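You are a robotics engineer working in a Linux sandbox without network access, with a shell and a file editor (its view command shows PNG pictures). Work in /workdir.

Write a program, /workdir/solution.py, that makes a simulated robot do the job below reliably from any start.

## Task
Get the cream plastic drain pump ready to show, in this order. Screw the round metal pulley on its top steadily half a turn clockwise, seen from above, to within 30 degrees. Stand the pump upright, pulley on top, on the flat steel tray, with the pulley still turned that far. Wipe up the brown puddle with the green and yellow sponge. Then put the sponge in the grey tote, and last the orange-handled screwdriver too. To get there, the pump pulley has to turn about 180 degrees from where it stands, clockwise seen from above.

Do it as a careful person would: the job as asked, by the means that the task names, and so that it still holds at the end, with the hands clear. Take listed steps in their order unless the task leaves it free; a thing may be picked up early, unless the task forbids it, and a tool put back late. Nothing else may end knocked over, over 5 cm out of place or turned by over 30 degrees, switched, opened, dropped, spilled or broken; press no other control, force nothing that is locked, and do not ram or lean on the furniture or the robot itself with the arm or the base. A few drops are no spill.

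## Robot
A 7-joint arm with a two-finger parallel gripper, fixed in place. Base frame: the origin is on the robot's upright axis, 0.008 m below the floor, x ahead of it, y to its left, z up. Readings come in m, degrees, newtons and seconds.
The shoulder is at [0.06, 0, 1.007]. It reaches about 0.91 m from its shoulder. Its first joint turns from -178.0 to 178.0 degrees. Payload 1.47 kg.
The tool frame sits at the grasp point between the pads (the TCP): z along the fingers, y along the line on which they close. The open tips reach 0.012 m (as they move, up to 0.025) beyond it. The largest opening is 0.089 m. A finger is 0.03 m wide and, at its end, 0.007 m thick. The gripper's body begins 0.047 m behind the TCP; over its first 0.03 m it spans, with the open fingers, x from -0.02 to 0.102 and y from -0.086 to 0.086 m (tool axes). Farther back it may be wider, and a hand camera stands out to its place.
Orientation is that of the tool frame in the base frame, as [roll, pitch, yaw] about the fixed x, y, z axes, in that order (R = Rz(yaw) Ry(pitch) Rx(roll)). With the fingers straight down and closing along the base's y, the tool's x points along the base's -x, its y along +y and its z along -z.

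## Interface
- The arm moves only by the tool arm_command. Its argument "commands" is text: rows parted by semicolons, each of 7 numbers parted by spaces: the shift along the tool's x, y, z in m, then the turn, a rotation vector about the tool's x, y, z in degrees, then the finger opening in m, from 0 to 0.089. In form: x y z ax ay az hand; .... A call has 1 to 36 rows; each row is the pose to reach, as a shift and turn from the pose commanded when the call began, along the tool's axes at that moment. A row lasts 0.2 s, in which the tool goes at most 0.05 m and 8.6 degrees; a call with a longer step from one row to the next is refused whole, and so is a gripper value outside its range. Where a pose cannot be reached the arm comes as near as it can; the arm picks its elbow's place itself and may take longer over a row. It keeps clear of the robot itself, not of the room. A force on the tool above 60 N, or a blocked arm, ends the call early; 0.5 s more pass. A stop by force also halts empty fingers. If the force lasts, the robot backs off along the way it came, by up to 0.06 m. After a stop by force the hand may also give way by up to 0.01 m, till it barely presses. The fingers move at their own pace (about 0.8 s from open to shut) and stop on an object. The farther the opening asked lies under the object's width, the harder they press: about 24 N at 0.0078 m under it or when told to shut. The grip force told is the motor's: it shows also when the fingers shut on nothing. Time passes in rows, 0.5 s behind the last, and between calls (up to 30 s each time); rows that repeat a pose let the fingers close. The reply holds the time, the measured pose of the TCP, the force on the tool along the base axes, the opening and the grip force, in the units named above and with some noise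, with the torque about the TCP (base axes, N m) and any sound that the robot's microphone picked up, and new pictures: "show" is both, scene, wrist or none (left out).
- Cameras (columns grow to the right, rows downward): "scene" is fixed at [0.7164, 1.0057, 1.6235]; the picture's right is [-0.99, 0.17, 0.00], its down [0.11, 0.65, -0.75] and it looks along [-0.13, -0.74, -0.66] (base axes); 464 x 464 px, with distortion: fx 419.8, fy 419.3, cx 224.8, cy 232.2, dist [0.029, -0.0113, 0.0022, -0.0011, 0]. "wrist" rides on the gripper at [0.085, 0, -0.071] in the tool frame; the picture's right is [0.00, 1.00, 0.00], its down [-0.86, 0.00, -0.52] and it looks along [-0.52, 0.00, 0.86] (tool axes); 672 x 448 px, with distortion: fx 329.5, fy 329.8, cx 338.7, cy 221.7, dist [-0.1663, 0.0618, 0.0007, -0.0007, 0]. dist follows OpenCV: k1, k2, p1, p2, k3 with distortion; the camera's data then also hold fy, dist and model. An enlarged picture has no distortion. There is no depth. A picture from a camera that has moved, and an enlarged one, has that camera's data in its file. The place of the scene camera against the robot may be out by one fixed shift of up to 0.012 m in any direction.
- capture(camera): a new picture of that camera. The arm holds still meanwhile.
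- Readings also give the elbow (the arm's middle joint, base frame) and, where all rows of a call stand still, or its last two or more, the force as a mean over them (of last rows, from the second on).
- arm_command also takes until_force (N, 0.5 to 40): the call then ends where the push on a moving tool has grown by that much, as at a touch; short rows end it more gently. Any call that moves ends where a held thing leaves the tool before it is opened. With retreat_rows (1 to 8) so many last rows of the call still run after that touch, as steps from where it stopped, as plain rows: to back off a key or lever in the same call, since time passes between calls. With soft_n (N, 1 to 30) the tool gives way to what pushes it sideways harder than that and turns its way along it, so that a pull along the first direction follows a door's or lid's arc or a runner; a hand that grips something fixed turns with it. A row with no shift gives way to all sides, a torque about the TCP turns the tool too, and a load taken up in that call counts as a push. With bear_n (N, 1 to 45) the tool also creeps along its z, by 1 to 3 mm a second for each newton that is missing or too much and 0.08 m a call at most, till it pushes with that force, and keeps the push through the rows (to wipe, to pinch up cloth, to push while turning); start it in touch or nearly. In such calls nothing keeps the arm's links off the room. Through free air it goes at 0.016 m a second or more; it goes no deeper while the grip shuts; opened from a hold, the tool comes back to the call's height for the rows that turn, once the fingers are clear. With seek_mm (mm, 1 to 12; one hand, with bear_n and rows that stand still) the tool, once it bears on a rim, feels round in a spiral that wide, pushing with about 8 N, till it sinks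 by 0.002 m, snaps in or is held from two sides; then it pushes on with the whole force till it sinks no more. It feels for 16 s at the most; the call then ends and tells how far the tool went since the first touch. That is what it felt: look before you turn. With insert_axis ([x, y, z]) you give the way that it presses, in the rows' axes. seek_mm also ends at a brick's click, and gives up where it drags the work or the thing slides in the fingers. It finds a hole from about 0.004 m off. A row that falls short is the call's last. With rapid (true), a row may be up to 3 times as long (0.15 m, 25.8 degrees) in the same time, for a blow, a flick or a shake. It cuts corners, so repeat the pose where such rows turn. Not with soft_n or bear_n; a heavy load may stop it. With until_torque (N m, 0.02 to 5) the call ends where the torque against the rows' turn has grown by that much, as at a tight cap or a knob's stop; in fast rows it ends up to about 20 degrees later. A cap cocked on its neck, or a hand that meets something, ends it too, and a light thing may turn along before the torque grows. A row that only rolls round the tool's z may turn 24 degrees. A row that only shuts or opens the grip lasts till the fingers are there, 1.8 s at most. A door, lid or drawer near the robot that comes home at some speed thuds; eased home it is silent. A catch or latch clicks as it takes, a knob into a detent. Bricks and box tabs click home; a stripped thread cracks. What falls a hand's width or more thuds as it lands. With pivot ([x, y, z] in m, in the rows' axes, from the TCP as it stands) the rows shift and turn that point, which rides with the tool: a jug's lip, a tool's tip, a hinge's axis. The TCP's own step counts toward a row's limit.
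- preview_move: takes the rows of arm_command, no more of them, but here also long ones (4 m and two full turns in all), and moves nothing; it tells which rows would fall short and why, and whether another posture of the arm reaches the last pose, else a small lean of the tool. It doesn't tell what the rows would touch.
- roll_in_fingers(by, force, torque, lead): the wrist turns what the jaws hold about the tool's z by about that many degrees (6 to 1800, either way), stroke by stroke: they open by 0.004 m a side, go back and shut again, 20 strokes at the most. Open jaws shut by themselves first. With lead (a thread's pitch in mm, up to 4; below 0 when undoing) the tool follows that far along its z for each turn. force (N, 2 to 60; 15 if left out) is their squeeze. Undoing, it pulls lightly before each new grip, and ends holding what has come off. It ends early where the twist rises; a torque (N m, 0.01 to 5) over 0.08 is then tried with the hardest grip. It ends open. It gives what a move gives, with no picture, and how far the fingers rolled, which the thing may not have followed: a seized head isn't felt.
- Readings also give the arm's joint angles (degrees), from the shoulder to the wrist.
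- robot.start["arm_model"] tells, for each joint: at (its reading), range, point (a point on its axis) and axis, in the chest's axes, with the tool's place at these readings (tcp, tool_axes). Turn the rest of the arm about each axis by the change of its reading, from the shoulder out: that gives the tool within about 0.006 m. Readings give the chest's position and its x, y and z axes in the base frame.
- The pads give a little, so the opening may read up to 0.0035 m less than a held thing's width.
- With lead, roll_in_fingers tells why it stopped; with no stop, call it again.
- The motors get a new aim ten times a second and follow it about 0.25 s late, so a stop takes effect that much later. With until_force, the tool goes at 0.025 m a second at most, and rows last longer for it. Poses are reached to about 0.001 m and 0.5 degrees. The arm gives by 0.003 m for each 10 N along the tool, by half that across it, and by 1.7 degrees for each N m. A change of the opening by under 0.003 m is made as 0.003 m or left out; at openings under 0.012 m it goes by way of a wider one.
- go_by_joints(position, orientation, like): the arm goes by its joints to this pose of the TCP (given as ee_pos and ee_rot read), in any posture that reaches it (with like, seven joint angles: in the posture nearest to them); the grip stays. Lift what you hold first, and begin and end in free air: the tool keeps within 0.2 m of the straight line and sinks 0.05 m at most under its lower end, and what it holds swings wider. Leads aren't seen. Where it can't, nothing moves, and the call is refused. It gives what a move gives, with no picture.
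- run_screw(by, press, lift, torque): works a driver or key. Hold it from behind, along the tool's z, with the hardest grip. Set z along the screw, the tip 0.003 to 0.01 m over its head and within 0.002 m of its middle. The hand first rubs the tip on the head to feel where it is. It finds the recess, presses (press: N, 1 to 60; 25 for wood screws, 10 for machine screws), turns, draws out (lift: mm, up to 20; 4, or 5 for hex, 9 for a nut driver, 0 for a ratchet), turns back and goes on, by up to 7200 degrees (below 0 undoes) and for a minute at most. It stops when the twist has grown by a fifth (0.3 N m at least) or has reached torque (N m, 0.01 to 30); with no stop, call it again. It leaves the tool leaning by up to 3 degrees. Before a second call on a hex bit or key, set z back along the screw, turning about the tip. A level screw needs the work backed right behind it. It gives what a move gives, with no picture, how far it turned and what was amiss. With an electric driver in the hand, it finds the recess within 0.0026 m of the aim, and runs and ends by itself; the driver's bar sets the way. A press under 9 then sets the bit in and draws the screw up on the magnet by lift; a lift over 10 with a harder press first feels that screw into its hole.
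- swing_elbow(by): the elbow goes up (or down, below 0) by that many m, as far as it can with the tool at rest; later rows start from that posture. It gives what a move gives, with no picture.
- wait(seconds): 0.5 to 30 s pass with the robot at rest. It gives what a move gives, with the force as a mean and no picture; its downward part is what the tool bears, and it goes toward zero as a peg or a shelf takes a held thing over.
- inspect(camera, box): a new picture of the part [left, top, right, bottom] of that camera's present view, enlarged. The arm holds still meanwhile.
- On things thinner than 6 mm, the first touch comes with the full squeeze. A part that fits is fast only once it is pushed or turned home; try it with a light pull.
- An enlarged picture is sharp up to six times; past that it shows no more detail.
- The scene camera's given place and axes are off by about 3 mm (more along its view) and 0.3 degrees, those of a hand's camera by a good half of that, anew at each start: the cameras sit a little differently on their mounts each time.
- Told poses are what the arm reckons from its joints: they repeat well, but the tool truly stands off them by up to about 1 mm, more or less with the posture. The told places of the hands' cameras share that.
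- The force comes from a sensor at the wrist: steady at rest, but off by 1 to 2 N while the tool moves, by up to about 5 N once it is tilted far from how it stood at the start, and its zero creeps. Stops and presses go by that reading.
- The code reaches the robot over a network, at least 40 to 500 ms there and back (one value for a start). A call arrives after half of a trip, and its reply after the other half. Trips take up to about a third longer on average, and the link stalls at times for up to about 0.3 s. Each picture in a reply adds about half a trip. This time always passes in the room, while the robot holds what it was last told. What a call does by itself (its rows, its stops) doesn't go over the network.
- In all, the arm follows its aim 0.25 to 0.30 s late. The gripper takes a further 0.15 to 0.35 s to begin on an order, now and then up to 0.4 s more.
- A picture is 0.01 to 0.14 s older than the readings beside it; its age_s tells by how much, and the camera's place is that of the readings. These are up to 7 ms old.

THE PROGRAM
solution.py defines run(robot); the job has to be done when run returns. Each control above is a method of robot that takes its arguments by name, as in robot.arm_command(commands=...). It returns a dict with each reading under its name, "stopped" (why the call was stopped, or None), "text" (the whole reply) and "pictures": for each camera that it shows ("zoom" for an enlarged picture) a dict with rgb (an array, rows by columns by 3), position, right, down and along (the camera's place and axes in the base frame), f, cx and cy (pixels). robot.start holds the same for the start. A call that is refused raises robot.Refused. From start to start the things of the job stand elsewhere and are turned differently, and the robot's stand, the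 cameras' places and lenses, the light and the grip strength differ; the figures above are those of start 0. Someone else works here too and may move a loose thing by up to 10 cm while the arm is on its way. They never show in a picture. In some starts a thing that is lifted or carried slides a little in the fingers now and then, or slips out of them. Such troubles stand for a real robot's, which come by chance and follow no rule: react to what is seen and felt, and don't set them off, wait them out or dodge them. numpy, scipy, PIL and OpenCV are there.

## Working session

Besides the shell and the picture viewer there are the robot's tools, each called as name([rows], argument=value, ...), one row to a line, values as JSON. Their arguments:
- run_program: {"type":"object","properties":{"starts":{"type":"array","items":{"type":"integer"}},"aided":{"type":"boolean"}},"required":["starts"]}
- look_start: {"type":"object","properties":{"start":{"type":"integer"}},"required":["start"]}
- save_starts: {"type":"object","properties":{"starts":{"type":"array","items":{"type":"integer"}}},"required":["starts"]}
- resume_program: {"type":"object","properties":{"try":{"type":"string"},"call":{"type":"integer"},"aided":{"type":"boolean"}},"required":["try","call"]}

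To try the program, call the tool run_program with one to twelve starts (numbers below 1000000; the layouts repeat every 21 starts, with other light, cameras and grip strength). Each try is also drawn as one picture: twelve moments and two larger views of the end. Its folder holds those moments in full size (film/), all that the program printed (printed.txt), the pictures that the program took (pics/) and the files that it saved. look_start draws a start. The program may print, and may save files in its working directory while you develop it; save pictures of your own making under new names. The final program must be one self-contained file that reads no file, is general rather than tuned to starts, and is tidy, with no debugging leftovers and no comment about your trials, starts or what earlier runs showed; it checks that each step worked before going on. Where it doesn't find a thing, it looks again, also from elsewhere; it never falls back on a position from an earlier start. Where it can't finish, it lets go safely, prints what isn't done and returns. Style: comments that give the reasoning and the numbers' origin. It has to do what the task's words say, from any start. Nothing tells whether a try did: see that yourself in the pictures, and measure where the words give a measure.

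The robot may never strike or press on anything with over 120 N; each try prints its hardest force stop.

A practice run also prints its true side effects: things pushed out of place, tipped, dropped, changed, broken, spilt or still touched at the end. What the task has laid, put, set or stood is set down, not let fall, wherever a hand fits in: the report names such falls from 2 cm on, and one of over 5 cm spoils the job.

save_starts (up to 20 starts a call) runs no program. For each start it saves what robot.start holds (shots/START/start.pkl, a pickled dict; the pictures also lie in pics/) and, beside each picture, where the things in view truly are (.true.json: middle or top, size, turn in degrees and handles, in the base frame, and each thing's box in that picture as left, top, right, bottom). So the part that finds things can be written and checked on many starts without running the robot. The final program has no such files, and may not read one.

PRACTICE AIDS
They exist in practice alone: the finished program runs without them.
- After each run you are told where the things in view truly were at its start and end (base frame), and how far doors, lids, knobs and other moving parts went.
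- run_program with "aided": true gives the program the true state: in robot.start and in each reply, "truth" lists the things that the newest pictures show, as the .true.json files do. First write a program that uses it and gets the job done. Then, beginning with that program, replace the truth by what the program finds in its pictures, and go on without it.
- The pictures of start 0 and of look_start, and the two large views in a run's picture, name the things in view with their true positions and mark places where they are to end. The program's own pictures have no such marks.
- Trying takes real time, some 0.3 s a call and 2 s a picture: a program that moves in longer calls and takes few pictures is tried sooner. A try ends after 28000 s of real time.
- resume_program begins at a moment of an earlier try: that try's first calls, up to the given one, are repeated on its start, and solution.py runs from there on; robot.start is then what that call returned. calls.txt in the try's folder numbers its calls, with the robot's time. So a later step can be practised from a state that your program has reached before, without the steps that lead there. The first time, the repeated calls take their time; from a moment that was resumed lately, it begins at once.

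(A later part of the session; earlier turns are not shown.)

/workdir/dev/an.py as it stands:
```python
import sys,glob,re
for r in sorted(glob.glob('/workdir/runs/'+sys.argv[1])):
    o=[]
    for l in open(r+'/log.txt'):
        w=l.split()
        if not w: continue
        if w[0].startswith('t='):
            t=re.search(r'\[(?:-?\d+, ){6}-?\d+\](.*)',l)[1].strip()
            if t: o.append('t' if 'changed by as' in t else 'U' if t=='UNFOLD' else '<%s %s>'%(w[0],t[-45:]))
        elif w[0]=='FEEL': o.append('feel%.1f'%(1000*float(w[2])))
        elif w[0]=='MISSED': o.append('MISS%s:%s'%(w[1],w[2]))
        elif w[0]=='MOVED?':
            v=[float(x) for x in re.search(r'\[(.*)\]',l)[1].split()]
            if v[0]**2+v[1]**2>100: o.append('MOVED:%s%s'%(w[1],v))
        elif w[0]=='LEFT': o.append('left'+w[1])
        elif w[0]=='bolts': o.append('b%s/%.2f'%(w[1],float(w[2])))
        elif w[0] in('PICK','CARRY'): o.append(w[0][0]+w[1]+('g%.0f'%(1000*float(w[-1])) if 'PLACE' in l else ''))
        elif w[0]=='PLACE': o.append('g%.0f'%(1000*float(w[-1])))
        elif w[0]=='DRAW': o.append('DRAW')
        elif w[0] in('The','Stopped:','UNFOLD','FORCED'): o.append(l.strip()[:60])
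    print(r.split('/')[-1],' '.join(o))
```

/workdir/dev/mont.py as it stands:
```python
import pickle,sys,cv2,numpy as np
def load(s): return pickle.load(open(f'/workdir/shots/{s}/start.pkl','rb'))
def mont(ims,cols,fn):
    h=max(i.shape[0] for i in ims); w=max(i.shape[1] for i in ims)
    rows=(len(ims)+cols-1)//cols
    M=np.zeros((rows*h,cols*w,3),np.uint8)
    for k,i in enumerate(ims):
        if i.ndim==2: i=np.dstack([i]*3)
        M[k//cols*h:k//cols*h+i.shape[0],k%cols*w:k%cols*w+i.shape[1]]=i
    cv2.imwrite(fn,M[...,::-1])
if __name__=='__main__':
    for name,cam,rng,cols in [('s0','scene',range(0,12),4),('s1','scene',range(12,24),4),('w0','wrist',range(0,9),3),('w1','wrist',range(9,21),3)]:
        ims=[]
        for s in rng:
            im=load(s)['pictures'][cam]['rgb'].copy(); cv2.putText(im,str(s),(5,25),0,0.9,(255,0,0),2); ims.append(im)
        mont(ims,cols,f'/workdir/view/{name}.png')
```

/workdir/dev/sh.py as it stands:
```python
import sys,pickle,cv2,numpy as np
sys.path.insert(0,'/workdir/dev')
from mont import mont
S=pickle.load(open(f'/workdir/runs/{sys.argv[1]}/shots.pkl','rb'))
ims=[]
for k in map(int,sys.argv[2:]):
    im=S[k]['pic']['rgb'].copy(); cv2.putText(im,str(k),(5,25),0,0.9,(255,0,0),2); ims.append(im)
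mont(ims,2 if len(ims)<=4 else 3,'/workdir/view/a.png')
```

View /workdir/runs/015_start47/film.png

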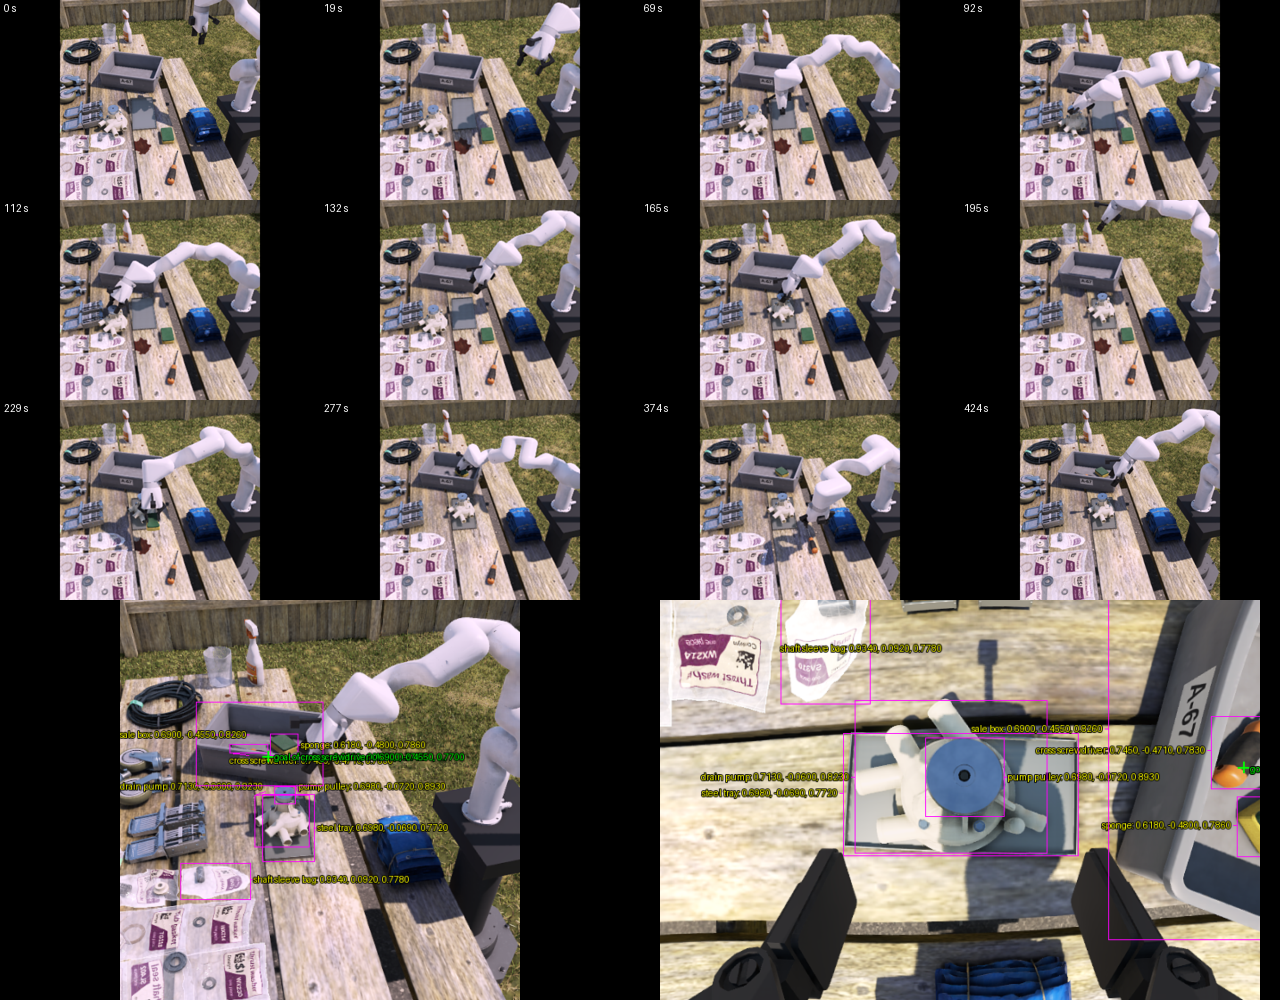

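```bash
cd /workdir && n=$(grep -n 'PICK 35' runs/015_start46/log.txt | head -1 | cut -d: -f1); sed -n "$((n-3)),$((n+30))p" runs/015_start46/log.txt | cut -c1-230; echo; grep -E 'TURN|MOVED|pulley|bolts' runs/015_start41/log.txt | cut -c1-120 | head -24; python3 dev/sh.py 015_start41 10 11 14 18
```

```text
   t=257.3 [0.1847 0.7809 0.9757] err [ 2.2  0.7 -2.6] 0.5 F [0.0, 0.6, 0.1] T [-0.08, -0.03, -0.02] w 0.0888 0.1 [99, 47, -29, 66, 30, 38, -15] 
   t=258.6 [0.0907 0.789  0.9756] err [ 1.2 -0.2 -2.7] 0.4 F [-0.5, 0.8, 0.3] T [-0.11, -0.06, -0.05] w 0.0888 0.0 [104, 46, -26, 67, 28, 37, -14] 
   FOUND #41 screwdriver ([0.1412, 0.8407], 262, 0.78, '') true None None
   PICK 35 0 0.014500000000000004 2.1700143183661567 PLACE [0.84780254 0.30650078] 10.833717259345832 0.023376798059285053
   t=262.9 [0.1381 0.8086 0.9556] err [ 1.3  0.5 -2.7] 0.0 F [-0.7, 0.8, 0.4] T [-0.14, -0.09, -0.08] w 0.0888 0.1 [99, 54, -26, 57, 28, 39, -10] 
   t=264.4 [0.1381 0.8086 0.8681] err [ 1.3  0.5 -2.3] 0.1 F [-1.1, 0.2, 0.5] T [-0.07, -0.12, -0.11] w 0.0888 0.0 [99, 59, -25, 62, 32, 29, -13] 
   MOVED? screwdriver [0. 0.] 0.9
   t=268.6 [0.1399 0.8332 0.7887] err [-0.3 -0.5  0.2] 0.0 F [-0.8, 0.7, 0.2] T [-0.1, -0.09, -0.08] w 0.0581 0.0 [94, 75, -23, 44, 30, 29, -9] 
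   t=270.2 [0.1401 0.8332 0.7887] err [-0.1 -0.5  0.2] 0.0 F [-1.0, 0.7, 0.5] T [-0.14, -0.11, -0.09] w 0.0 23.1 [94, 75, -23, 44, 30, 29, -9] 
   t=271.8 [0.1401 0.8332 0.7887] err [-0.1 -0.5  0.2] 0.0 F [-0.8, 0.9, 0.3] T [-0.14, -0.09, -0.08] w 0.0581 0.2 [94, 75, -23, 44, 30, 29, -9] 
   t=273.3 [0.1376 0.8194 0.834 ] err [-0.7 -0.1  0. ] 0.0 F [-0.8, 0.5, 0.5] T [-0.12, -0.08, -0.08] w 0.0581 0.1 [97, 65, -22, 56, 30, 28, -12] 
   t=275.4 [0.1375 0.8195 0.9581] err [-0.8  0.  -0.2] 0.0 F [-1.0, 0.9, 0.4] T [-0.14, -0.11, -0.09] w 0.0581 0.1 [98, 57, -27, 50, 28, 42, -8] 
   t=281.2 [0.7487 0.1923 1.2088] err [-1.  -0.4  0.5] 0.3 F [-0.1, 0.9, -0.1] T [-0.1, -0.01, -0.07] w 0.0888 0.0 [42, 33, -49, 55, 33, 66, -13] 
   t=282.9 [0.7067 0.3052 1.2088] err [-1.1 -0.1  0.5] 0.2 F [0.1, 0.6, 0.1] T [-0.08, 0.02, -0.04] w 0.0888 0.1 [51, 32, -45, 55, 30, 65, -12] 
   FOUND #44 tote ([0.8415, 0.2903], 40, 0.58, '') true None None
   t=289.2 [0.1823 0.78   0.9784] err [ 0.1 -0.1  0.1] 0.2 F [-0.6, 0.8, 0.5] T [-0.14, -0.07, -0.06] w 0.0888 0.0 [98, 46, -28, 66, 29, 38, -15] 
   t=290.6 [0.0876 0.7885 0.9787] err [-1.6 -0.6  0.4] 0.2 F [-1.1, 0.6, 0.1] T [-0.08, -0.13, -0.09] w 0.0888 0.1 [104, 46, -25, 67, 26, 37, -14] 
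   FOUND #46 screwdriver ([0.2176, 0.7908], 259, 0.7, '') true None None
   t=293.7 [0.2513 0.7268 0.9785] err [-0.9  0.5  0.2] 0.2 F [-0.9, 0.9, 0.3] T [-0.13, -0.09, -0.1] w 0.0888 0.0 [97, 37, -29, 82, 30, 32, -17] 
   t=295.8 [0.1614 0.7454 0.979 ] err [0.5 0.9 0.7] 0.3 F [-0.8, 0.9, 0.1] T [-0.13, -0.1, -0.09] w 0.0888 0.2 [104, 37, -28, 81, 28, 32, -16] 
   FOUND #48 screwdriver ([0.2172, 0.7922], 260, 0.75, '') true None None
   PICK 30 0 0.0145 0.8990118616573 PLACE [0.83237254 0.31287703] 1.676067557535987 0.025703554535971895
   t=302.0 [0.2109 0.7629 0.9589] err [-0.9  0.4  0.6] 0.1 F [-0.4, 1.1, 0.4] T [-0.16, -0.05, -0.05] w 0.0888 0.0 [95, 47, -27, 66, 28, 43, -14] 
   t=303.6 [0.2118 0.7627 0.873 ] err [-0.   0.2  0.5] 0.2 F [-0.9, 1.0, 0.4] T [-0.15, -0.1, -0.08] w 0.0888 0.1 [95, 52, -24, 70, 32, 33, -18] 
   MOVED? screwdriver [0. 0.] 0.91
   t=308.0 [0.2151 0.785  0.7891] err [-0.7  0.4  0.6] 0.3 F [-0.9, 0.7, 0.0] T [-0.1, -0.11, -0.08] w 0.0581 0.1 [91, 65, -21, 60, 32, 29, -17] 
   t=310.7 [0.2156 0.7846 0.7894] err [-0.2 -0.   0.9] 0.2 F [-1.4, 2.3, 1.4] T [-0.07, -0.07, -0.1] w 0.0337 28.0 [91, 65, -21, 60, 32, 29, -18] 
   LIFT [ 0.103 -0.135  0.17 ] 0.139 0.113
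   t=313.9 [0.3189 0.6488 0.9576] err [ 0.5 -0.6 -0.7] 0.2 F [-0.9, 1.1, -0.6] T [-0.14, -0.1, -0.07] w 0.0337 28.3 [88, 29, -24, 93, 32, 34, -33] 
   t=319.1 [0.8152 0.3068 0.958 ] err [-0.7  0.3 -0.3] 0.1 F [-0.1, 0.6, -1.0] T [-0.06, -0.03, -0.04] w 0.0337 27.7 [36, 62, -37, 41, 37, 54, -10] 
   t=326.3 [0.825  0.3092 0.796 ] err [-0.2 -1.  -0.5] 0.2 F [0.2, 0.7, -1.1] T [-0.09, -0.01, -0.05] w 0.0337 27.6 [35, 76, -34, 42, 42, 40, -13] 
   t=327.9 [0.8252 0.31   0.7934] err [ 0.  -0.2  0. ] 0.2 F [0.3, 0.9, 0.1] T [-0.12, 0.01, -0.06] w 0.0337 27.5 [35, 76, -34, 42, 42, 40, -12] stopped in row 5: the force on the tool changed by as much as was asked; th
   t=329.1 [0.8252 0.3099 0.7934] err [ 0.  -0.3  0. ] 0.2 F [0.0, 0.7, -0.1] T [-0.09, 0.0, -0.05] w 0.0581 0.0 [35, 76, -34, 42, 42, 40, -12] 
   t=330.7 [0.8124 0.3054 0.8393] err [-1.1 -0.5 -0.7] 0.3 F [0.3, 0.7, -0.2] T [-0.09, 0.04, -0.05] w 0.0581 0.1 [39, 67, -34, 53, 42, 39, -15] 

   FOUND #6 pulley ([0.8687, 0.2145], 3, 0.58, '') true None None
   FOUND #9 pulley ([0.8652, 0.2127], 5, 0.75, '') true None None
   TURN 0.0 None None
   MOVED? pulley [0. 0.] 0.81
   MOVED? pulley [-66.  66.] 0.35
   FOUND #13 pulley ([0.7957, 0.1521], 0, 0.56, '') true None None
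   FOUND #14 pulley ([0.7945, 0.152], 4, 0.71, '') true None None
   TURN 0.0 None None
   MOVED? pulley [0. 0.] 0.83
   MOVED? pulley [0. 0.] 0.71
   TURN 60.289601418207724 None None
   TURN 120.27920283641546 None None
   TURN 180.4688042546232 None None
   FOUND #18 pulley ([0.7945, 0.1521], 0, 0.71, '') true None None
   bolts -28 0.97867835
   TURN 152.4688042546232 None None
   MOVED? pulley [0. 0.] 0.83
   MOVED? pulley [0. 0.] 0.72
   TURN 179.9346646174279 None None
   FOUND #22 pulley ([0.794, 0.153], 2, 0.7, '') true None None
   bolts -3 0.9804711
   TURN 176.9346646174279 None None
Done: turn the pulley.
   FOUND #26 pulley ([0.7935, 0.1537], 12, 0.75, '') true None None
```

View /workdir/view/a.png

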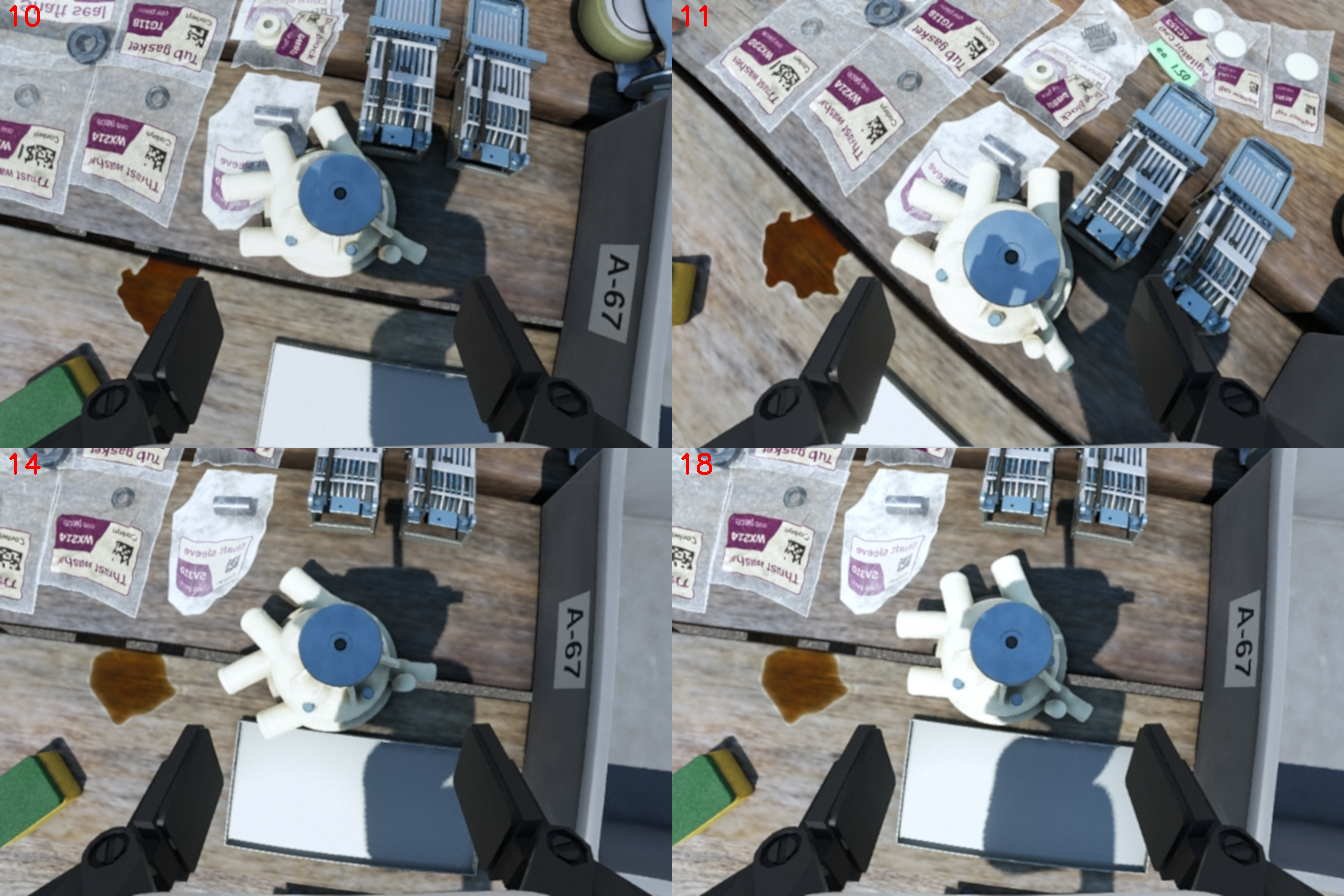

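run_program(starts=[42,43,45,48,49,51,53,55,56,58,59,60])

```text
start 42: the program ran to its end; ended at 360 s after 163 calls; force stops 0; side effects: none; picture: runs/016_start42/film.png
truly, at the start (base frame, m): pump pulley middle [0.834, 0.139, 0.892], turned to 0.0 degrees (shut 0.0, open 360.0); drain pump middle [0.845, 0.154, 0.823], turned 93.0 degrees; steel tray inside top [0.618, 0.031, 0.77], turned -177.0 degrees; sponge middle [0.545, 0.387, 0.784]; cross screwdriver middle [0.627, 0.547, 0.783], turned 70.0 degrees
truly, at the end (base frame, m): pump pulley middle [0.621, 0.031, 0.894], turned to -174.5 degrees (shut 0.0, open 360.0); drain pump middle [0.634, 0.044, 0.825], turned 84.0 degrees; sponge middle [0.84, -0.292, 0.788]; sale box top [0.758, -0.312, 0.772], turned -172.0 degrees; cross screwdriver middle [0.745, -0.344, 0.787], turned -22.0 degrees; steel tray middle [0.62, 0.031, 0.773], turned -177.0 degrees; sale box middle [0.758, -0.312, 0.828], turned -172.0 degrees
truly, parts that move: pump pulley turns from 0 (shut) to 360 (open) degrees: 0 at the start, -174.5 to 0 on the way, -174.5 at the end; fifty cent push bar slides from 0 (shut) to 58 (open) mm: -0 at the start, -0 to -0 on the way, -0 at the end; seventy-five cent push bar slides from 0 (shut) to 58 (open) mm: -0 at the start, -0 to -0 on the way, -0 at the end; caster stem turns from 0 (shut) to 360 (open) degrees: -0 at the start, -0 to -0 on the way, -0 at the end; caster stem turns from 0 (shut) to 360 (open) degrees: 0 at the start, 0 to 0 on the way, 0 at the end; caster stem turns from 0 (shut) to 360 (open) degrees: -0 at the start, -0 to -0 on the way, -0 at the end; caster wheel turns from 0 (shut) to 360 (open) degrees: -0 at the start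, -0 to -0 on the way, -0 at the end; caster wheel turns from 0 (shut) to 360 (open) degrees: 0 at the start, 0 to 0 on the way, 0 at the end

start 43: the program ran to its end; ended at 513 s after 228 calls; force stops 0; side effects: none; picture: runs/016_start43/film.png
truly, at the start (base frame, m): pump pulley middle [0.853, 0.153, 0.879], turned to 0.0 degrees (shut 0.0, open 360.0); drain pump middle [0.864, 0.168, 0.809], turned 94.0 degrees; steel tray inside top [0.664, 0.046, 0.756], turned 1.0 degrees; sponge middle [0.552, 0.294, 0.771]; cross screwdriver middle [0.561, 0.593, 0.77], turned 73.0 degrees
truly, at the end (base frame, m): pump pulley middle [0.665, 0.044, 0.881], turned to -169.8 degrees (shut 0.0, open 360.0); drain pump middle [0.679, 0.056, 0.811], turned 80.0 degrees; sponge middle [0.828, -0.32, 0.775]; sale box top [0.77, -0.322, 0.758], turned -20.0 degrees; cross screwdriver middle [0.717, -0.319, 0.774], turned -65.0 degrees; steel tray middle [0.664, 0.046, 0.76], turned 1.0 degrees; sale box middle [0.77, -0.322, 0.814], turned -20.0 degrees
truly, parts that move: pump pulley turns from 0 (shut) to 360 (open) degrees: 0 at the start, -172.7 to 0 on the way, -169.8 at the end; fifty cent push bar slides from 0 (shut) to 58 (open) mm: -0 at the start, -0 to -0 on the way, -0 at the end; seventy-five cent push bar slides from 0 (shut) to 58 (open) mm: -0 at the start, -0 to -0 on the way, -0 at the end; caster stem turns from 0 (shut) to 360 (open) degrees: -0 at the start, -0 to -0 on the way, -0 at the end; caster stem turns from 0 (shut) to 360 (open) degrees: 0 at the start, 0 to 0 on the way, 0 at the end; caster stem turns from 0 (shut) to 360 (open) degrees: -0 at the start, -0 to -0 on the way, -0 at the end; caster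 wheel turns from 0 (shut) to 360 (open) degrees: -0 at the start, -0 to -0 on the way, -0 at the end; caster wheel turns from 0 (shut) to 360 (open) degrees: 0 at the start, 0 to 0 on the way, 0 at the end
The pulley has slipped out of the fingers.
The screwdriver has slipped out of the fingers.

start 45: the program ran to its end; ended at 326 s after 165 calls; force stops 0; side effects: none; picture: runs/016_start45/film.png
truly, at the start (base frame, m): pump pulley middle [0.765, -0.45, 0.881], turned to 0.0 degrees (shut 0.0, open 360.0); drain pump middle [0.784, -0.447, 0.811], turned 50.0 degrees; steel tray inside top [0.57, -0.33, 0.758], turned -17.0 degrees; sponge middle [0.721, -0.123, 0.773]; sale box top [0.286, -0.7, 0.76], turned 60.0 degrees; cross screwdriver middle [0.871, -0.017, 0.772], turned -4.0 degrees
truly, at the end (base frame, m): pump pulley middle [0.574, -0.329, 0.883], turned to -170.8 degrees (shut 0.0, open 360.0); drain pump middle [0.592, -0.329, 0.813], turned 40.0 degrees; sponge middle [0.281, -0.788, 0.777]; sale box top [0.286, -0.7, 0.76], turned 60.0 degrees; cross screwdriver middle [0.261, -0.68, 0.776], turned -143.0 degrees; steel tray middle [0.571, -0.331, 0.762], turned -17.0 degrees
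truly, parts that move: pump pulley turns from 0 (shut) to 360 (open) degrees: 0 at the start, -171.4 to 0.7 on the way, -170.8 at the end; seventy-five cent push bar slides from 0 (shut) to 58 (open) mm: -0 at the start, -0 to -0 on the way, -0 at the end; fifty cent push bar slides from 0 (shut) to 58 (open) mm: -0 at the start, -0 to -0 on the way, -0 at the end; caster stem turns from 0 (shut) to 360 (open) degrees: 0 at the start, 0 to 0 on the way, 0 at the end; caster stem turns from 0 (shut) to 360 (open) degrees: 0 at the start, 0 to 0 on the way, 0 at the end; caster stem turns from 0 (shut) to 360 (open) degrees: -0 at the start, -0 to -0 on the way, -0 at the end

start 48: the program ran to its end; ended at 353 s after 169 calls; force stops 0; side effects: none; picture: runs/016_start48/film.png
truly, at the start (base frame, m): pump pulley middle [0.862, 0.144, 0.876], turned to 0.0 degrees (shut 0.0, open 360.0); drain pump middle [0.873, 0.159, 0.807], turned 94.0 degrees; steel tray inside top [0.603, 0.02, 0.754], turned 7.0 degrees; sponge middle [0.601, 0.261, 0.768]; cross screwdriver middle [0.659, 0.532, 0.767], turned -32.0 degrees
truly, at the end (base frame, m): pump pulley middle [0.598, 0.018, 0.878], turned to -182.0 degrees (shut 0.0, open 360.0); drain pump middle [0.61, 0.032, 0.809], turned 89.0 degrees; sponge middle [0.775, -0.428, 0.772]; sale box top [0.843, -0.386, 0.756], turned -179.0 degrees; cross screwdriver middle [0.856, -0.386, 0.771], turned -25.0 degrees; steel tray middle [0.603, 0.02, 0.757], turned 7.0 degrees
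truly, parts that move: pump pulley turns from 0 (shut) to 360 (open) degrees: 0 at the start, -182.1 to 0 on the way, -182 at the end; seventy-five cent push bar slides from 0 (shut) to 58 (open) mm: -0 at the start, -0 to -0 on the way, -0 at the end; fifty cent push bar slides from 0 (shut) to 58 (open) mm: -0 at the start, -0 to -0 on the way, -0 at the end; caster stem turns from 0 (shut) to 360 (open) degrees: -0 at the start, -0 to -0 on the way, -0 at the end; caster stem turns from 0 (shut) to 360 (open) degrees: 0 at the start, 0 to 0 on the way, 0 at the end; caster stem turns from 0 (shut) to 360 (open) degrees: -0 at the start, -0 to -0 on the way, -0 at the end; caster wheel turns from 0 (shut) to 360 (open) degrees: -0 at the start, -0 to -0 on the way, -0 at the end; caster wheel turns from 0 (shut) to 360 (open) degrees: -0 at the start, -0 to -0 on the way, -0 at the end

start 49: the program ran to its end; ended at 342 s after 163 calls; force stops 0; side effects: none; picture: runs/016_start49/film.png
truly, at the start (base frame, m): pump pulley middle [0.549, 0.637, 0.878], turned to 0.0 degrees (shut 0.0, open 360.0); drain pump middle [0.548, 0.656, 0.809], turned 133.0 degrees; steel tray inside top [0.469, 0.457, 0.756], turned 37.0 degrees; sponge middle [0.255, 0.573, 0.77]; sale box top [0.836, 0.262, 0.758], turned 47.0 degrees; cross screwdriver middle [0.128, 0.806, 0.769], turned 27.0 degrees; steel tray middle [0.469, 0.457, 0.759], turned 37.0 degrees
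truly, at the end (base frame, m): pump pulley middle [0.47, 0.458, 0.88], turned to -172.1 degrees (shut 0.0, open 360.0); drain pump middle [0.472, 0.477, 0.811], turned 126.0 degrees; sponge middle [0.824, 0.18, 0.774]; sale box top [0.836, 0.262, 0.758], turned 47.0 degrees; cross screwdriver middle [0.881, 0.299, 0.773], turned 19.0 degrees; steel tray middle [0.469, 0.457, 0.759], turned 37.0 degrees; shaft sleeve bag middle [0.512, 0.749, 0.765], turned 133.0 degrees
truly, parts that move: pump pulley turns from 0 (shut) to 360 (open) degrees: 0 at the start, -172.1 to 0.2 on the way, -172.1 at the end; seventy-five cent push bar slides from 0 (shut) to 58 (open) mm: -0 at the start, -0 to -0 on the way, -0 at the end; fifty cent push bar slides from 0 (shut) to 58 (open) mm: -0 at the start, -0 to -0 on the way, -0 at the end; caster stem turns from 0 (shut) to 360 (open) degrees: 0 at the start, 0 to 0 on the way, 0 at the end; caster stem turns from 0 (shut) to 360 (open) degrees: -0 at the start, -0 to -0 on the way, -0 at the end; caster wheel turns from 0 (shut) to 360 (open) degrees: -0 at the start, -0 to -0 on the way, -0 at the end; caster wheel turns from 0 (shut) to 360 (open) degrees: -0 at the start, -0 to -0 on the way, -0 at the end; caster wheel turns from 0 (shut) to 360 (open) degrees: 0 at the start, 0 to 0 on the way, 0 at the end

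start 51: the program ran to its end; ended at 353 s after 165 calls; force stops 0; side effects: none; picture: runs/016_start51/film.png
truly, at the start (base frame, m): pump pulley middle [0.843, 0.012, 0.882], turned to 0.0 degrees (shut 0.0, open 360.0); drain pump middle [0.856, 0.025, 0.813], turned 85.0 degrees; steel tray inside top [0.614, -0.066, 0.76], turned 175.0 degrees; sponge middle [0.606, 0.183, 0.774]; sale box top [0.739, -0.435, 0.762], turned -13.0 degrees; cross screwdriver middle [0.627, 0.389, 0.773], turned -174.0 degrees
truly, at the end (base frame, m): pump pulley middle [0.615, -0.067, 0.884], turned to -170.4 degrees (shut 0.0, open 360.0); drain pump middle [0.63, -0.055, 0.815], turned 77.0 degrees; sponge middle [0.659, -0.474, 0.778]; sale box top [0.739, -0.435, 0.762], turned -13.0 degrees; cross screwdriver middle [0.728, -0.389, 0.777], turned 136.0 degrees; steel tray middle [0.614, -0.066, 0.763], turned 175.0 degrees
truly, parts that move: pump pulley turns from 0 (shut) to 360 (open) degrees: 0 at the start, -170.4 to 0.2 on the way, -170.4 at the end; fifty cent push bar slides from 0 (shut) to 58 (open) mm: -0 at the start, -0 to -0 on the way, -0 at the end; seventy-five cent push bar slides from 0 (shut) to 58 (open) mm: -0 at the start, -0 to -0 on the way, -0 at the end; caster stem turns from 0 (shut) to 360 (open) degrees: 0 at the start, 0 to 0 on the way, 0 at the end; caster stem turns from 0 (shut) to 360 (open) degrees: -0 at the start, -0 to -0 on the way, -0 at the end; caster wheel turns from 0 (shut) to 360 (open) degrees: -0 at the start, -0 to -0 on the way, -0 at the end; caster wheel turns from 0 (shut) to 360 (open) degrees: 0 at the start, 0 to 0 on the way, 0 at the end; caster stem turns from 0 (shut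) to 360 (open) degrees: 0 at the start, 0 to 0 on the way, 0 at the end

start 53: the program ran to its end; ended at 332 s after 163 calls; force stops 0; side effects: none; picture: runs/016_start53/film.png
truly, at the start (base frame, m): pump pulley middle [0.678, -0.538, 0.881], turned to 0.0 degrees (shut 0.0, open 360.0); drain pump middle [0.696, -0.535, 0.811], turned 48.0 degrees; steel tray inside top [0.449, -0.461, 0.758], turned 138.0 degrees; sponge middle [0.702, -0.167, 0.773]; cross screwdriver middle [0.764, -0.093, 0.772], turned -28.0 degrees
truly, at the end (base frame, m): pump pulley middle [0.451, -0.462, 0.883], turned to -177.0 degrees (shut 0.0, open 360.0); drain pump middle [0.47, -0.462, 0.813], turned 41.0 degrees; sponge middle [0.306, -0.792, 0.777]; sale box top [0.376, -0.826, 0.76], turned 138.0 degrees; cross screwdriver middle [0.41, -0.824, 0.776], turned -60.0 degrees; steel tray middle [0.45, -0.463, 0.762], turned 138.0 degrees
truly, parts that move: pump pulley turns from 0 (shut) to 360 (open) degrees: 0 at the start, -177 to 0 on the way, -177 at the end; fifty cent push bar slides from 0 (shut) to 58 (open) mm: -0 at the start, -0 to -0 on the way, -0 at the end; seventy-five cent push bar slides from 0 (shut) to 58 (open) mm: -0 at the start, -0 to -0 on the way, -0 at the end; caster stem turns from 0 (shut) to 360 (open) degrees: -0 at the start, -0 to -0 on the way, -0 at the end; caster stem turns from 0 (shut) to 360 (open) degrees: 0 at the start, 0 to 0 on the way, 0 at the end; caster stem turns from 0 (shut) to 360 (open) degrees: -0 at the start, -0 to -0 on the way, -0 at the end; caster wheel turns from 0 (shut) to 360 (open) degrees: -0 at the start, -0 to -0 on the way, -0 at the end; caster wheel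 turns from 0 (shut) to 360 (open) degrees: 0 at the start, 0 to 0 on the way, 0 at the end

start 55: the program ran to its end; ended at 312 s after 165 calls; force stops 0; side effects: none; picture: runs/016_start55/film.png
truly, at the start (base frame, m): pump pulley middle [0.701, -0.523, 0.875], turned to 0.0 degrees (shut 0.0, open 360.0); drain pump middle [0.719, -0.523, 0.805], turned 42.0 degrees; steel tray inside top [0.481, -0.422, 0.752], turned 132.0 degrees; sponge middle [0.676, -0.201, 0.766]; cross screwdriver middle [0.846, -0.094, 0.765], turned -151.0 degrees
truly, at the end (base frame, m): pump pulley middle [0.483, -0.424, 0.877], turned to -172.9 degrees (shut 0.0, open 360.0); drain pump middle [0.501, -0.425, 0.807], turned 34.0 degrees; sponge middle [0.289, -0.7, 0.77]; sale box top [0.273, -0.77, 0.754], turned 119.0 degrees; cross screwdriver middle [0.243, -0.754, 0.769], turned 122.0 degrees; steel tray middle [0.481, -0.423, 0.756], turned 132.0 degrees
truly, parts that move: pump pulley turns from 0 (shut) to 360 (open) degrees: 0 at the start, -172.9 to 0.1 on the way, -172.9 at the end; fifty cent push bar slides from 0 (shut) to 58 (open) mm: -0 at the start, -0 to -0 on the way, -0 at the end; seventy-five cent push bar slides from 0 (shut) to 58 (open) mm: -0 at the start, -0 to -0 on the way, -0 at the end; caster stem turns from 0 (shut) to 360 (open) degrees: -0 at the start, -0 to -0 on the way, -0 at the end; caster stem turns from 0 (shut) to 360 (open) degrees: 0 at the start, 0 to 0 on the way, 0 at the end; caster stem turns from 0 (shut) to 360 (open) degrees: -0 at the start, -0 to -0 on the way, -0 at the end; caster wheel turns from 0 (shut) to 360 (open) degrees: -0 at the start, -0 to -0 on the way, -0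 at the end; caster wheel turns from 0 (shut) to 360 (open) degrees: -0 at the start, -0 to -0 on the way, -0 at the end

start 56: the program ran to its end; ended at 369 s after 164 calls; force stops 0; side effects: none; picture: runs/016_start56/film.png
truly, at the start (base frame, m): pump pulley middle [0.557, 0.682, 0.886], turned to 0.0 degrees (shut 0.0, open 360.0); drain pump middle [0.553, 0.7, 0.817], turned 142.0 degrees; steel tray inside top [0.494, 0.448, 0.764], turned -128.0 degrees; sponge middle [0.295, 0.568, 0.778]; cross screwdriver middle [0.091, 0.777, 0.777], turned 41.0 degrees
truly, at the end (base frame, m): pump pulley middle [0.495, 0.449, 0.888], turned to -175.8 degrees (shut 0.0, open 360.0); drain pump middle [0.493, 0.467, 0.819], turned 136.0 degrees; sponge middle [0.819, 0.32, 0.782]; sale box top [0.862, 0.398, 0.766], turned -128.0 degrees; cross screwdriver middle [0.858, 0.41, 0.779], turned 31.0 degrees; steel tray middle [0.494, 0.449, 0.767], turned -128.0 degrees
truly, parts that move: pump pulley turns from 0 (shut) to 360 (open) degrees: 0 at the start, -175.8 to 0 on the way, -175.8 at the end; fifty cent push bar slides from 0 (shut) to 58 (open) mm: -0 at the start, -0 to -0 on the way, -0 at the end; seventy-five cent push bar slides from 0 (shut) to 58 (open) mm: -0 at the start, -0 to -0 on the way, -0 at the end; caster stem turns from 0 (shut) to 360 (open) degrees: -0 at the start, -0 to -0 on the way, -0 at the end; caster wheel turns from 0 (shut) to 360 (open) degrees: -0 at the start, -0 to -0 on the way, -0 at the end; caster wheel turns from 0 (shut) to 360 (open) degrees: 0 at the start, 0 to 0 on the way, 0 at the end; caster stem turns from 0 (shut) to 360 (open) degrees: -0 at the start, -0 to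 -0 on the way, -0 at the end; caster stem turns from 0 (shut) to 360 (open) degrees: 0 at the start, 0 to 0 on the way, 0 at the end

start 58: the program ran to its end; ended at 387 s after 183 calls; force stops 0; side effects: none; picture: runs/016_start58/film.png
truly, at the start (base frame, m): pump pulley middle [0.839, 0.225, 0.877], turned to 0.0 degrees (shut 0.0, open 360.0); drain pump middle [0.849, 0.24, 0.808], turned 97.0 degrees; steel tray inside top [0.658, 0.154, 0.755], turned 8.0 degrees; sponge middle [0.532, 0.338, 0.769]; sale box top [0.877, -0.249, 0.757], turned -78.0 degrees; cross screwdriver middle [0.542, 0.502, 0.768], turned -131.0 degrees
truly, at the end (base frame, m): pump pulley middle [0.661, 0.155, 0.879], turned to -171.9 degrees (shut 0.0, open 360.0); drain pump middle [0.673, 0.17, 0.81], turned 90.0 degrees; sponge middle [0.878, -0.171, 0.773]; sale box top [0.877, -0.249, 0.757], turned -78.0 degrees; cross screwdriver middle [0.821, -0.216, 0.765], turned 133.0 degrees; steel tray middle [0.659, 0.154, 0.758], turned 8.0 degrees; shaft sleeve bag middle [0.874, 0.337, 0.764], turned 97.0 degrees
truly, parts that move: pump pulley turns from 0 (shut) to 360 (open) degrees: 0 at the start, -171.9 to 0.2 on the way, -171.9 at the end; seventy-five cent push bar slides from 0 (shut) to 58 (open) mm: -0 at the start, -0 to -0 on the way, -0 at the end; fifty cent push bar slides from 0 (shut) to 58 (open) mm: -0 at the start, -0 to -0 on the way, -0 at the end; caster stem turns from 0 (shut) to 360 (open) degrees: -0 at the start, -0 to -0 on the way, -0 at the end; caster stem turns from 0 (shut) to 360 (open) degrees: 0 at the start, 0 to 0 on the way, 0 at the end; caster wheel turns from 0 (shut) to 360 (open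) degrees: 0 at the start, 0 to 0 on the way, 0 at the end; caster wheel turns from 0 (shut) to 360 (open) degrees: -0 at the start, -0 to -0 on the way, -0 at the end; caster stem turns from 0 (shut) to 360 (open) degrees: 0 at the start, 0 to 0 on the way, 0 at the end

start 59: the program ran to its end; ended at 354 s after 183 calls; force stops 0; side effects: none; picture: runs/016_start59/film.png
truly, at the start (base frame, m): pump pulley middle [0.563, 0.665, 0.883], turned to 0.0 degrees (shut 0.0, open 360.0); drain pump middle [0.563, 0.684, 0.813], turned 130.0 degrees; steel tray inside top [0.439, 0.454, 0.76], turned -120.0 degrees; sponge middle [0.248, 0.625, 0.775]; sale box top [0.744, 0.271, 0.762], turned -136.0 degrees; cross screwdriver middle [0.151, 0.829, 0.774], turned -154.0 degrees
truly, at the end (base frame, m): pump pulley middle [0.441, 0.454, 0.885], turned to -171.9 degrees (shut 0.0, open 360.0); drain pump middle [0.443, 0.472, 0.815], turned 122.0 degrees; sponge middle [0.815, 0.349, 0.779]; sale box top [0.744, 0.271, 0.762], turned -136.0 degrees; cross screwdriver middle [0.69, 0.22, 0.778], turned 150.0 degrees; steel tray middle [0.439, 0.455, 0.764], turned -120.0 degrees; sale box middle [0.744, 0.271, 0.818], turned -136.0 degrees
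truly, parts that move: pump pulley turns from 0 (shut) to 360 (open) degrees: 0 at the start, -172.2 to 0.6 on the way, -171.9 at the end; seventy-five cent push bar slides from 0 (shut) to 58 (open) mm: -0 at the start, -0 to -0 on the way, -0 at the end; fifty cent push bar slides from 0 (shut) to 58 (open) mm: -0 at the start, -0 to -0 on the way, -0 at the end; caster stem turns from 0 (shut) to 360 (open) degrees: -0 at the start, -0 to -0 on the way, -0 at the end; caster stem turns from 0 (shut) to 360 (open) degrees: -0 at the start, -0 to -0 on the way, -0 at the end; caster stem turns from 0 (shut) to 360 (open) degrees: 0 at the start, 0 to 0 on the way, 0 at the end; caster wheel turns from 0 (shut) to 360 (open) degrees: 0 at the start, 0 to 0 on the way, 0 at the end; caster wheel turns from 0 (shut) to 360 (open) degrees: -0 at the start, -0 to -0 on the way, -0 at the end

start 60: the program ran to its end; ended at 551 s after 277 calls; force stops 0; side effects: none; picture: runs/016_start60/film.png
truly, at the start (base frame, m): pump pulley middle [0.765, -0.463, 0.884], turned to 0.0 degrees (shut 0.0, open 360.0); drain pump middle [0.784, -0.461, 0.814], turned 49.0 degrees; steel tray inside top [0.54, -0.378, 0.761], turned 122.0 degrees; sponge middle [0.652, -0.135, 0.776]; sale box top [0.468, -0.756, 0.763], turned 139.0 degrees; cross screwdriver middle [0.927, 0.024, 0.775], turned -84.0 degrees
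truly, at the end (base frame, m): pump pulley middle [0.54, -0.38, 0.886], turned to -171.0 degrees (shut 0.0, open 360.0); drain pump middle [0.559, -0.38, 0.816], turned 40.0 degrees; sponge middle [0.387, -0.756, 0.78]; cross screwdriver middle [0.933, 0.025, 0.775], turned -71.0 degrees; thrust washer bag middle [1.058, -0.18, 0.762], turned 49.0 degrees; thrust washer bag middle [0.967, -0.301, 0.762], turned 49.0 degrees; hose coupling middle [1.209, -0.189, 0.786], turned -23.0 degrees; worn hose washer middle [1.241, -0.152, 0.81], turned 30.0 degrees; hose coupling middle [1.246, -0.161, 0.809], turned 30.0 degrees; shaft seal bag middle [1.171, -0.294, 0.765], turned 49.0 degrees
truly, parts that move: pump pulley turns from 0 (shut) to 360 (open) degrees: 0 at the start, -171 to 0 on the way, -171 at the end; seventy-five cent push bar slides from 0 (shut) to 58 (open) mm: -0 at the start, -0 to -0 on the way, -0 at the end; fifty cent push bar slides from 0 (shut) to 58 (open) mm: -0 at the start, -0 to -0 on the way, -0 at the end; caster stem turns from 0 (shut) to 360 (open) degrees: -0 at the start, -0 to -0 on the way, -0 at the end; caster stem turns from 0 (shut) to 360 (open) degrees: 0 at the start, 0 to 0 on the way, 0 at the end; caster stem turns from 0 (shut) to 360 (open) degrees: -0 at the start, -0 to -0 on the way, -0 at the end; caster wheel turns from 0 (shut) to 360 (open) degrees: -0 at the start, -0 to -0 on the way, -0 at the end; caster wheel turns from 0 (shut) to 360 (open) degrees: -0 at the start, -0 to -0 on the way, -0 at the end
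Stopped: the screwdriver is not in the tote. Not done: put the screwdriver in the tote; check that the pump still stands on the tray.
```

```bash
cd /workdir; python3 dev/an.py '016_*'; n=$(grep -n 'Done: put the sponge' runs/016_start60/log.txt | head -1 | cut -d: -f1); sed -n "$((n+4)),$((n+36))p" runs/016_start60/log.txt | cut -c1-200
```

```text
016_start42 U t feel1.3 b-9/0.95 C25 t t feel-1.0 b-2/0.99 P30 t left0 g25 t P10g45 t
016_start43 U t feel3.0 b-9/0.96 C30 <t=159.6 hing left the tool; the commanded pose is now> The pulley has slipped out of the fingers. C30 t C25 t t feel-1.0 P30 t left0 g22 t P5g40 <t=412.7 hing left the tool; the commanded pose is now> The screwdriver has slipped out of the fingers. MISS#57:screwdriver P0g43 t
016_start45 U t feel2.2 b-9/0.95 C35 t MISS#21:tray t feel-0.9 b0/0.97 P30 t left0 g37 t P15g47 t
016_start48 U t feel-2.3 b-5/0.98 C30 t MISS#21:tray t feel-0.9 b-1/0.97 P30 t left0 g14 t P30g11 t
016_start49 U t feel-2.9 b-7/0.97 C25 t t feel-1.0 b0/0.88 P30 t left0 g25 t P30g28 t
016_start51 U t feel-2.8 b-10/0.98 C20 t MISS#21:tray t feel-1.0 b0/0.98 U P30 t left0 g25 t P25g31 t
016_start53 U t feel2.4 b-8/0.98 C30 t t feel-1.3 b0/0.97 P30 t left0 g10 t P35g9 t
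016_start55 U t feel-3.9 b-8/0.98 C30 t t feel-0.8 b0/0.97 P30 t left0 g25 t P30g28 t
016_start56 U t feel-0.6 b-7/0.99 C40 t t feel-1.1 b2/0.96 P30 t left0 g-6 t P35g18 t
016_start58 U t feel-1.7 b-6/0.94 C30 t t feel-1.2 b0/0.94 P30 t left0 g11 t P35g11 P35g11 t
016_start59 U t feel4.2 b-7/0.97 C35 t t feel-1.3 b1/0.78 P30 t left0 g29 t DRAW P40g30 t
016_start60 U t feel1.0 b-10/0.83 C40 t t feel-1.3 b1/0.90 P30 t left0 g21 t DRAW MOVED:screwdriver[0.0, 12.0] DRAW DRAW DRAW DRAW DRAW MOVED:screwdriver[-9.0, -6.0] DRAW DRAW DRAW Stopped: the screwdriver is not in the tote. Not done: put t
   t=256.3 [0.8701 0.024  0.9784] err [-0.   0.6 -1.6] 0.2 F [-0.9, 0.3, 0.0] T [-0.04, -0.11, -0.02] w 0.0888 0.1 [4, 49, -5, 57, 5, 39, -2] 
   t=257.7 [0.8627 0.116  0.9784] err [ 0.7 -0.6 -1.6] 0.1 F [-1.3, -0.2, 0.5] T [0.01, -0.1, -0.01] w 0.0888 0.1 [10, 49, -4, 57, 4, 39, -2] 
   FOUND #41 screwdriver ([0.9221, 0.0758], 273, 0.7, '') true None None
   DRAW 0.007 0 40 0.0036114709133572543 87.48243585710378 Found(xy=array([0.89711873, 0.04284243]), yaw=212.57601981387575, score=1.0, points=None, half=None)
   t=263.5 [ 0.8833 -0.0011  0.9587] err [ 0.3 -0.1 -1.3] 0.1 F [-1.2, 0.0, 0.1] T [-0.02, -0.13, -0.01] w 0.0888 0.1 [11, 52, -20, 60, 29, 32, 72] 
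   t=265.3 [ 0.8834 -0.0011  0.8699] err [ 0.4 -0.1 -1.7] 0.2 F [-1.2, 0.1, 0.2] T [-0.01, -0.12, -0.01] w 0.0888 0.1 [10, 58, -16, 63, 31, 22, 69] 
   MOVED? screwdriver [ 0. 12.] 0.74
   t=269.6 [ 9.118e-01 -5.000e-04  7.921e-01] err [-0.1 -0.8 -0.1] 0.2 F [-1.2, -0.5, 0.7] T [0.04, -0.07, 0.05] w 0.0221 0.1 [6, 77, -16, 41, 29, 24, 73] 
   t=271.0 [9.114e-01 3.000e-04 7.918e-01] err [-0.5  0.  -0.4] 0.1 F [-1.0, -0.2, 0.2] T [0.02, -0.1, 0.02] w 0.0 22.0 [7, 77, -16, 41, 29, 24, 73] 
   t=272.5 [9.114e-01 3.000e-04 7.918e-01] err [-0.5  0.  -0.4] 0.2 F [-1.2, -0.2, 0.2] T [0.02, -0.12, 0.01] w 0.0221 0.1 [7, 77, -16, 41, 29, 24, 73] 
   t=274.0 [ 8.953e-01 -1.000e-04  8.362e-01] err [-0.6  0.3 -0.1] 0.1 F [-1.0, 0.0, 0.1] T [-0.01, -0.12, 0.01] w 0.0221 0.1 [9, 65, -15, 56, 31, 22, 70] 
   t=276.1 [ 8.957e-01 -1.000e-04  9.595e-01] err [-0.2  0.3 -0.5] 0.2 F [-1.0, -0.2, 0.0] T [0.03, -0.12, 0.02] w 0.0221 0.0 [10, 56, -20, 52, 27, 35, 75] 
   t=282.1 [ 0.3555 -0.6692  1.2108] err [-0.9  1.1  0.8] 0.3 F [-0.8, -0.3, -0.3] T [0.0, -0.14, 0.08] w 0.0883 0.0 [-52, 31, -26, 53, 18, 61, -7] 
   t=283.4 [ 0.46   -0.6129  1.2112] err [-1.1  0.5  1.2] 0.3 F [-1.0, -0.4, 0.2] T [0.02, -0.12, 0.08] w 0.0883 0.1 [-44, 31, -23, 52, 16, 60, -6] 
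   FOUND #44 tote ([0.4704, -0.7554], 139, 0.49, '') true None None
   t=289.8 [0.8701 0.0235 0.9809] err [-0.  -0.8  0.9] 0.5 F [-1.2, -0.3, 0.1] T [0.01, -0.14, 0.01] w 0.0883 0.0 [6, 49, -7, 57, 7, 39, -3] 
   t=291.2 [0.862  0.1161 0.98  ] err [ 0.1 -1.4  0. ] 0.4 F [-1.0, -0.5, 0.4] T [0.03, -0.09, 0.03] w 0.0883 0.0 [12, 49, -6, 57, 6, 39, -2] 
   FOUND #46 screwdriver ([0.9222, 0.0766], 273, 0.69, '') true None None
   DRAW 0.007 0 40 0.0036114709133572543 87.02034741409312 Found(xy=array([0.89716606, 0.04350661]), yaw=213.0904678744581, score=1.0, points=None, half=None)
   t=296.7 [ 8.836e-01 -6.000e-04  9.606e-01] err [-0.2  0.   0.6] 0.2 F [-0.7, 0.1, 0.5] T [-0.01, -0.06, -0.01] w 0.0883 0.0 [10, 52, -19, 59, 28, 32, 72] 
   t=298.3 [ 8.836e-01 -8.000e-04  8.718e-01] err [-0.2 -0.2  0.2] 0.2 F [-1.2, 0.1, 0.5] T [-0.03, -0.11, -0.02] w 0.0883 0.1 [10, 59, -17, 62, 34, 22, 66] 
   MOVED? screwdriver [-3.  9.] 0.73
   t=302.7 [0.9125 0.0016 0.7924] err [-0.2  0.7  0.2] 0.1 F [-1.0, 0.0, 0.2] T [0.0, -0.11, 0.0] w 0.0221 0.1 [7, 78, -17, 40, 32, 25, 72] 
   t=304.0 [0.9125 0.0017 0.7923] err [-0.2  0.8  0.1] 0.1 F [-0.9, 0.0, 0.2] T [0.0, -0.1, 0.0] w 0.0 21.7 [7, 78, -17, 40, 32, 25, 72] 
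   t=305.2 [0.9125 0.0017 0.7923] err [-0.2  0.8  0.1] 0.1 F [-0.9, 0.0, 0.3] T [-0.01, -0.08, -0.01] w 0.0221 0.0 [7, 78, -17, 40, 32, 25, 72] 
   t=306.8 [0.8962 0.0014 0.8365] err [-0.4  1.3  0.2] 0.1 F [-1.2, 0.4, 0.4] T [-0.06, -0.12, -0.04] w 0.0221 0.0 [9, 66, -16, 55, 33, 22, 68] 
   t=309.0 [8.967e-01 3.000e-04 9.598e-01] err [ 0.1  0.2 -0.2] 0.1 F [-1.1, -0.1, 0.6] T [0.0, -0.09, 0.01] w 0.0221 0.0 [10, 57, -20, 52, 29, 35, 73] 
   t=314.8 [ 0.3564 -0.6685  1.2105] err [0.3 1.1 0.5] 0.2 F [-0.2, -0.4, 0.0] T [0.03, -0.06, 0.03] w 0.0883 0.1 [-51, 32, -27, 52, 19, 61, -7] 
   t=316.2 [ 0.4608 -0.6117  1.2106] err [0.1 1.1 0.6] 0.3 F [-0.6, -0.1, 0.1] T [0.01, -0.1, 0.07] w 0.0888 0.1 [-41, 32, -28, 53, 19, 61, -7] 
   FOUND #49 tote ([0.4687, -0.7553], 139, 0.45, '') true None None
   t=322.5 [0.8708 0.0247 0.98  ] err [ 0.6 -0.3  0. ] 0.3 F [-1.4, -0.9, 0.0] T [0.07, -0.17, 0.06] w 0.0888 0.1 [6, 50, -8, 57, 8, 39, -3] 
   t=323.9 [0.8622 0.1181 0.9799] err [ 0.3 -0.1 -0.1] 0.4 F [-1.0, -0.5, 0.5] T [0.01, -0.08, 0.03] w 0.0883 0.0 [13, 49, -9, 57, 9, 39, -4] 
   FOUND #51 screwdriver ([0.9215, 0.0767], 275, 0.71, '') true None None
```

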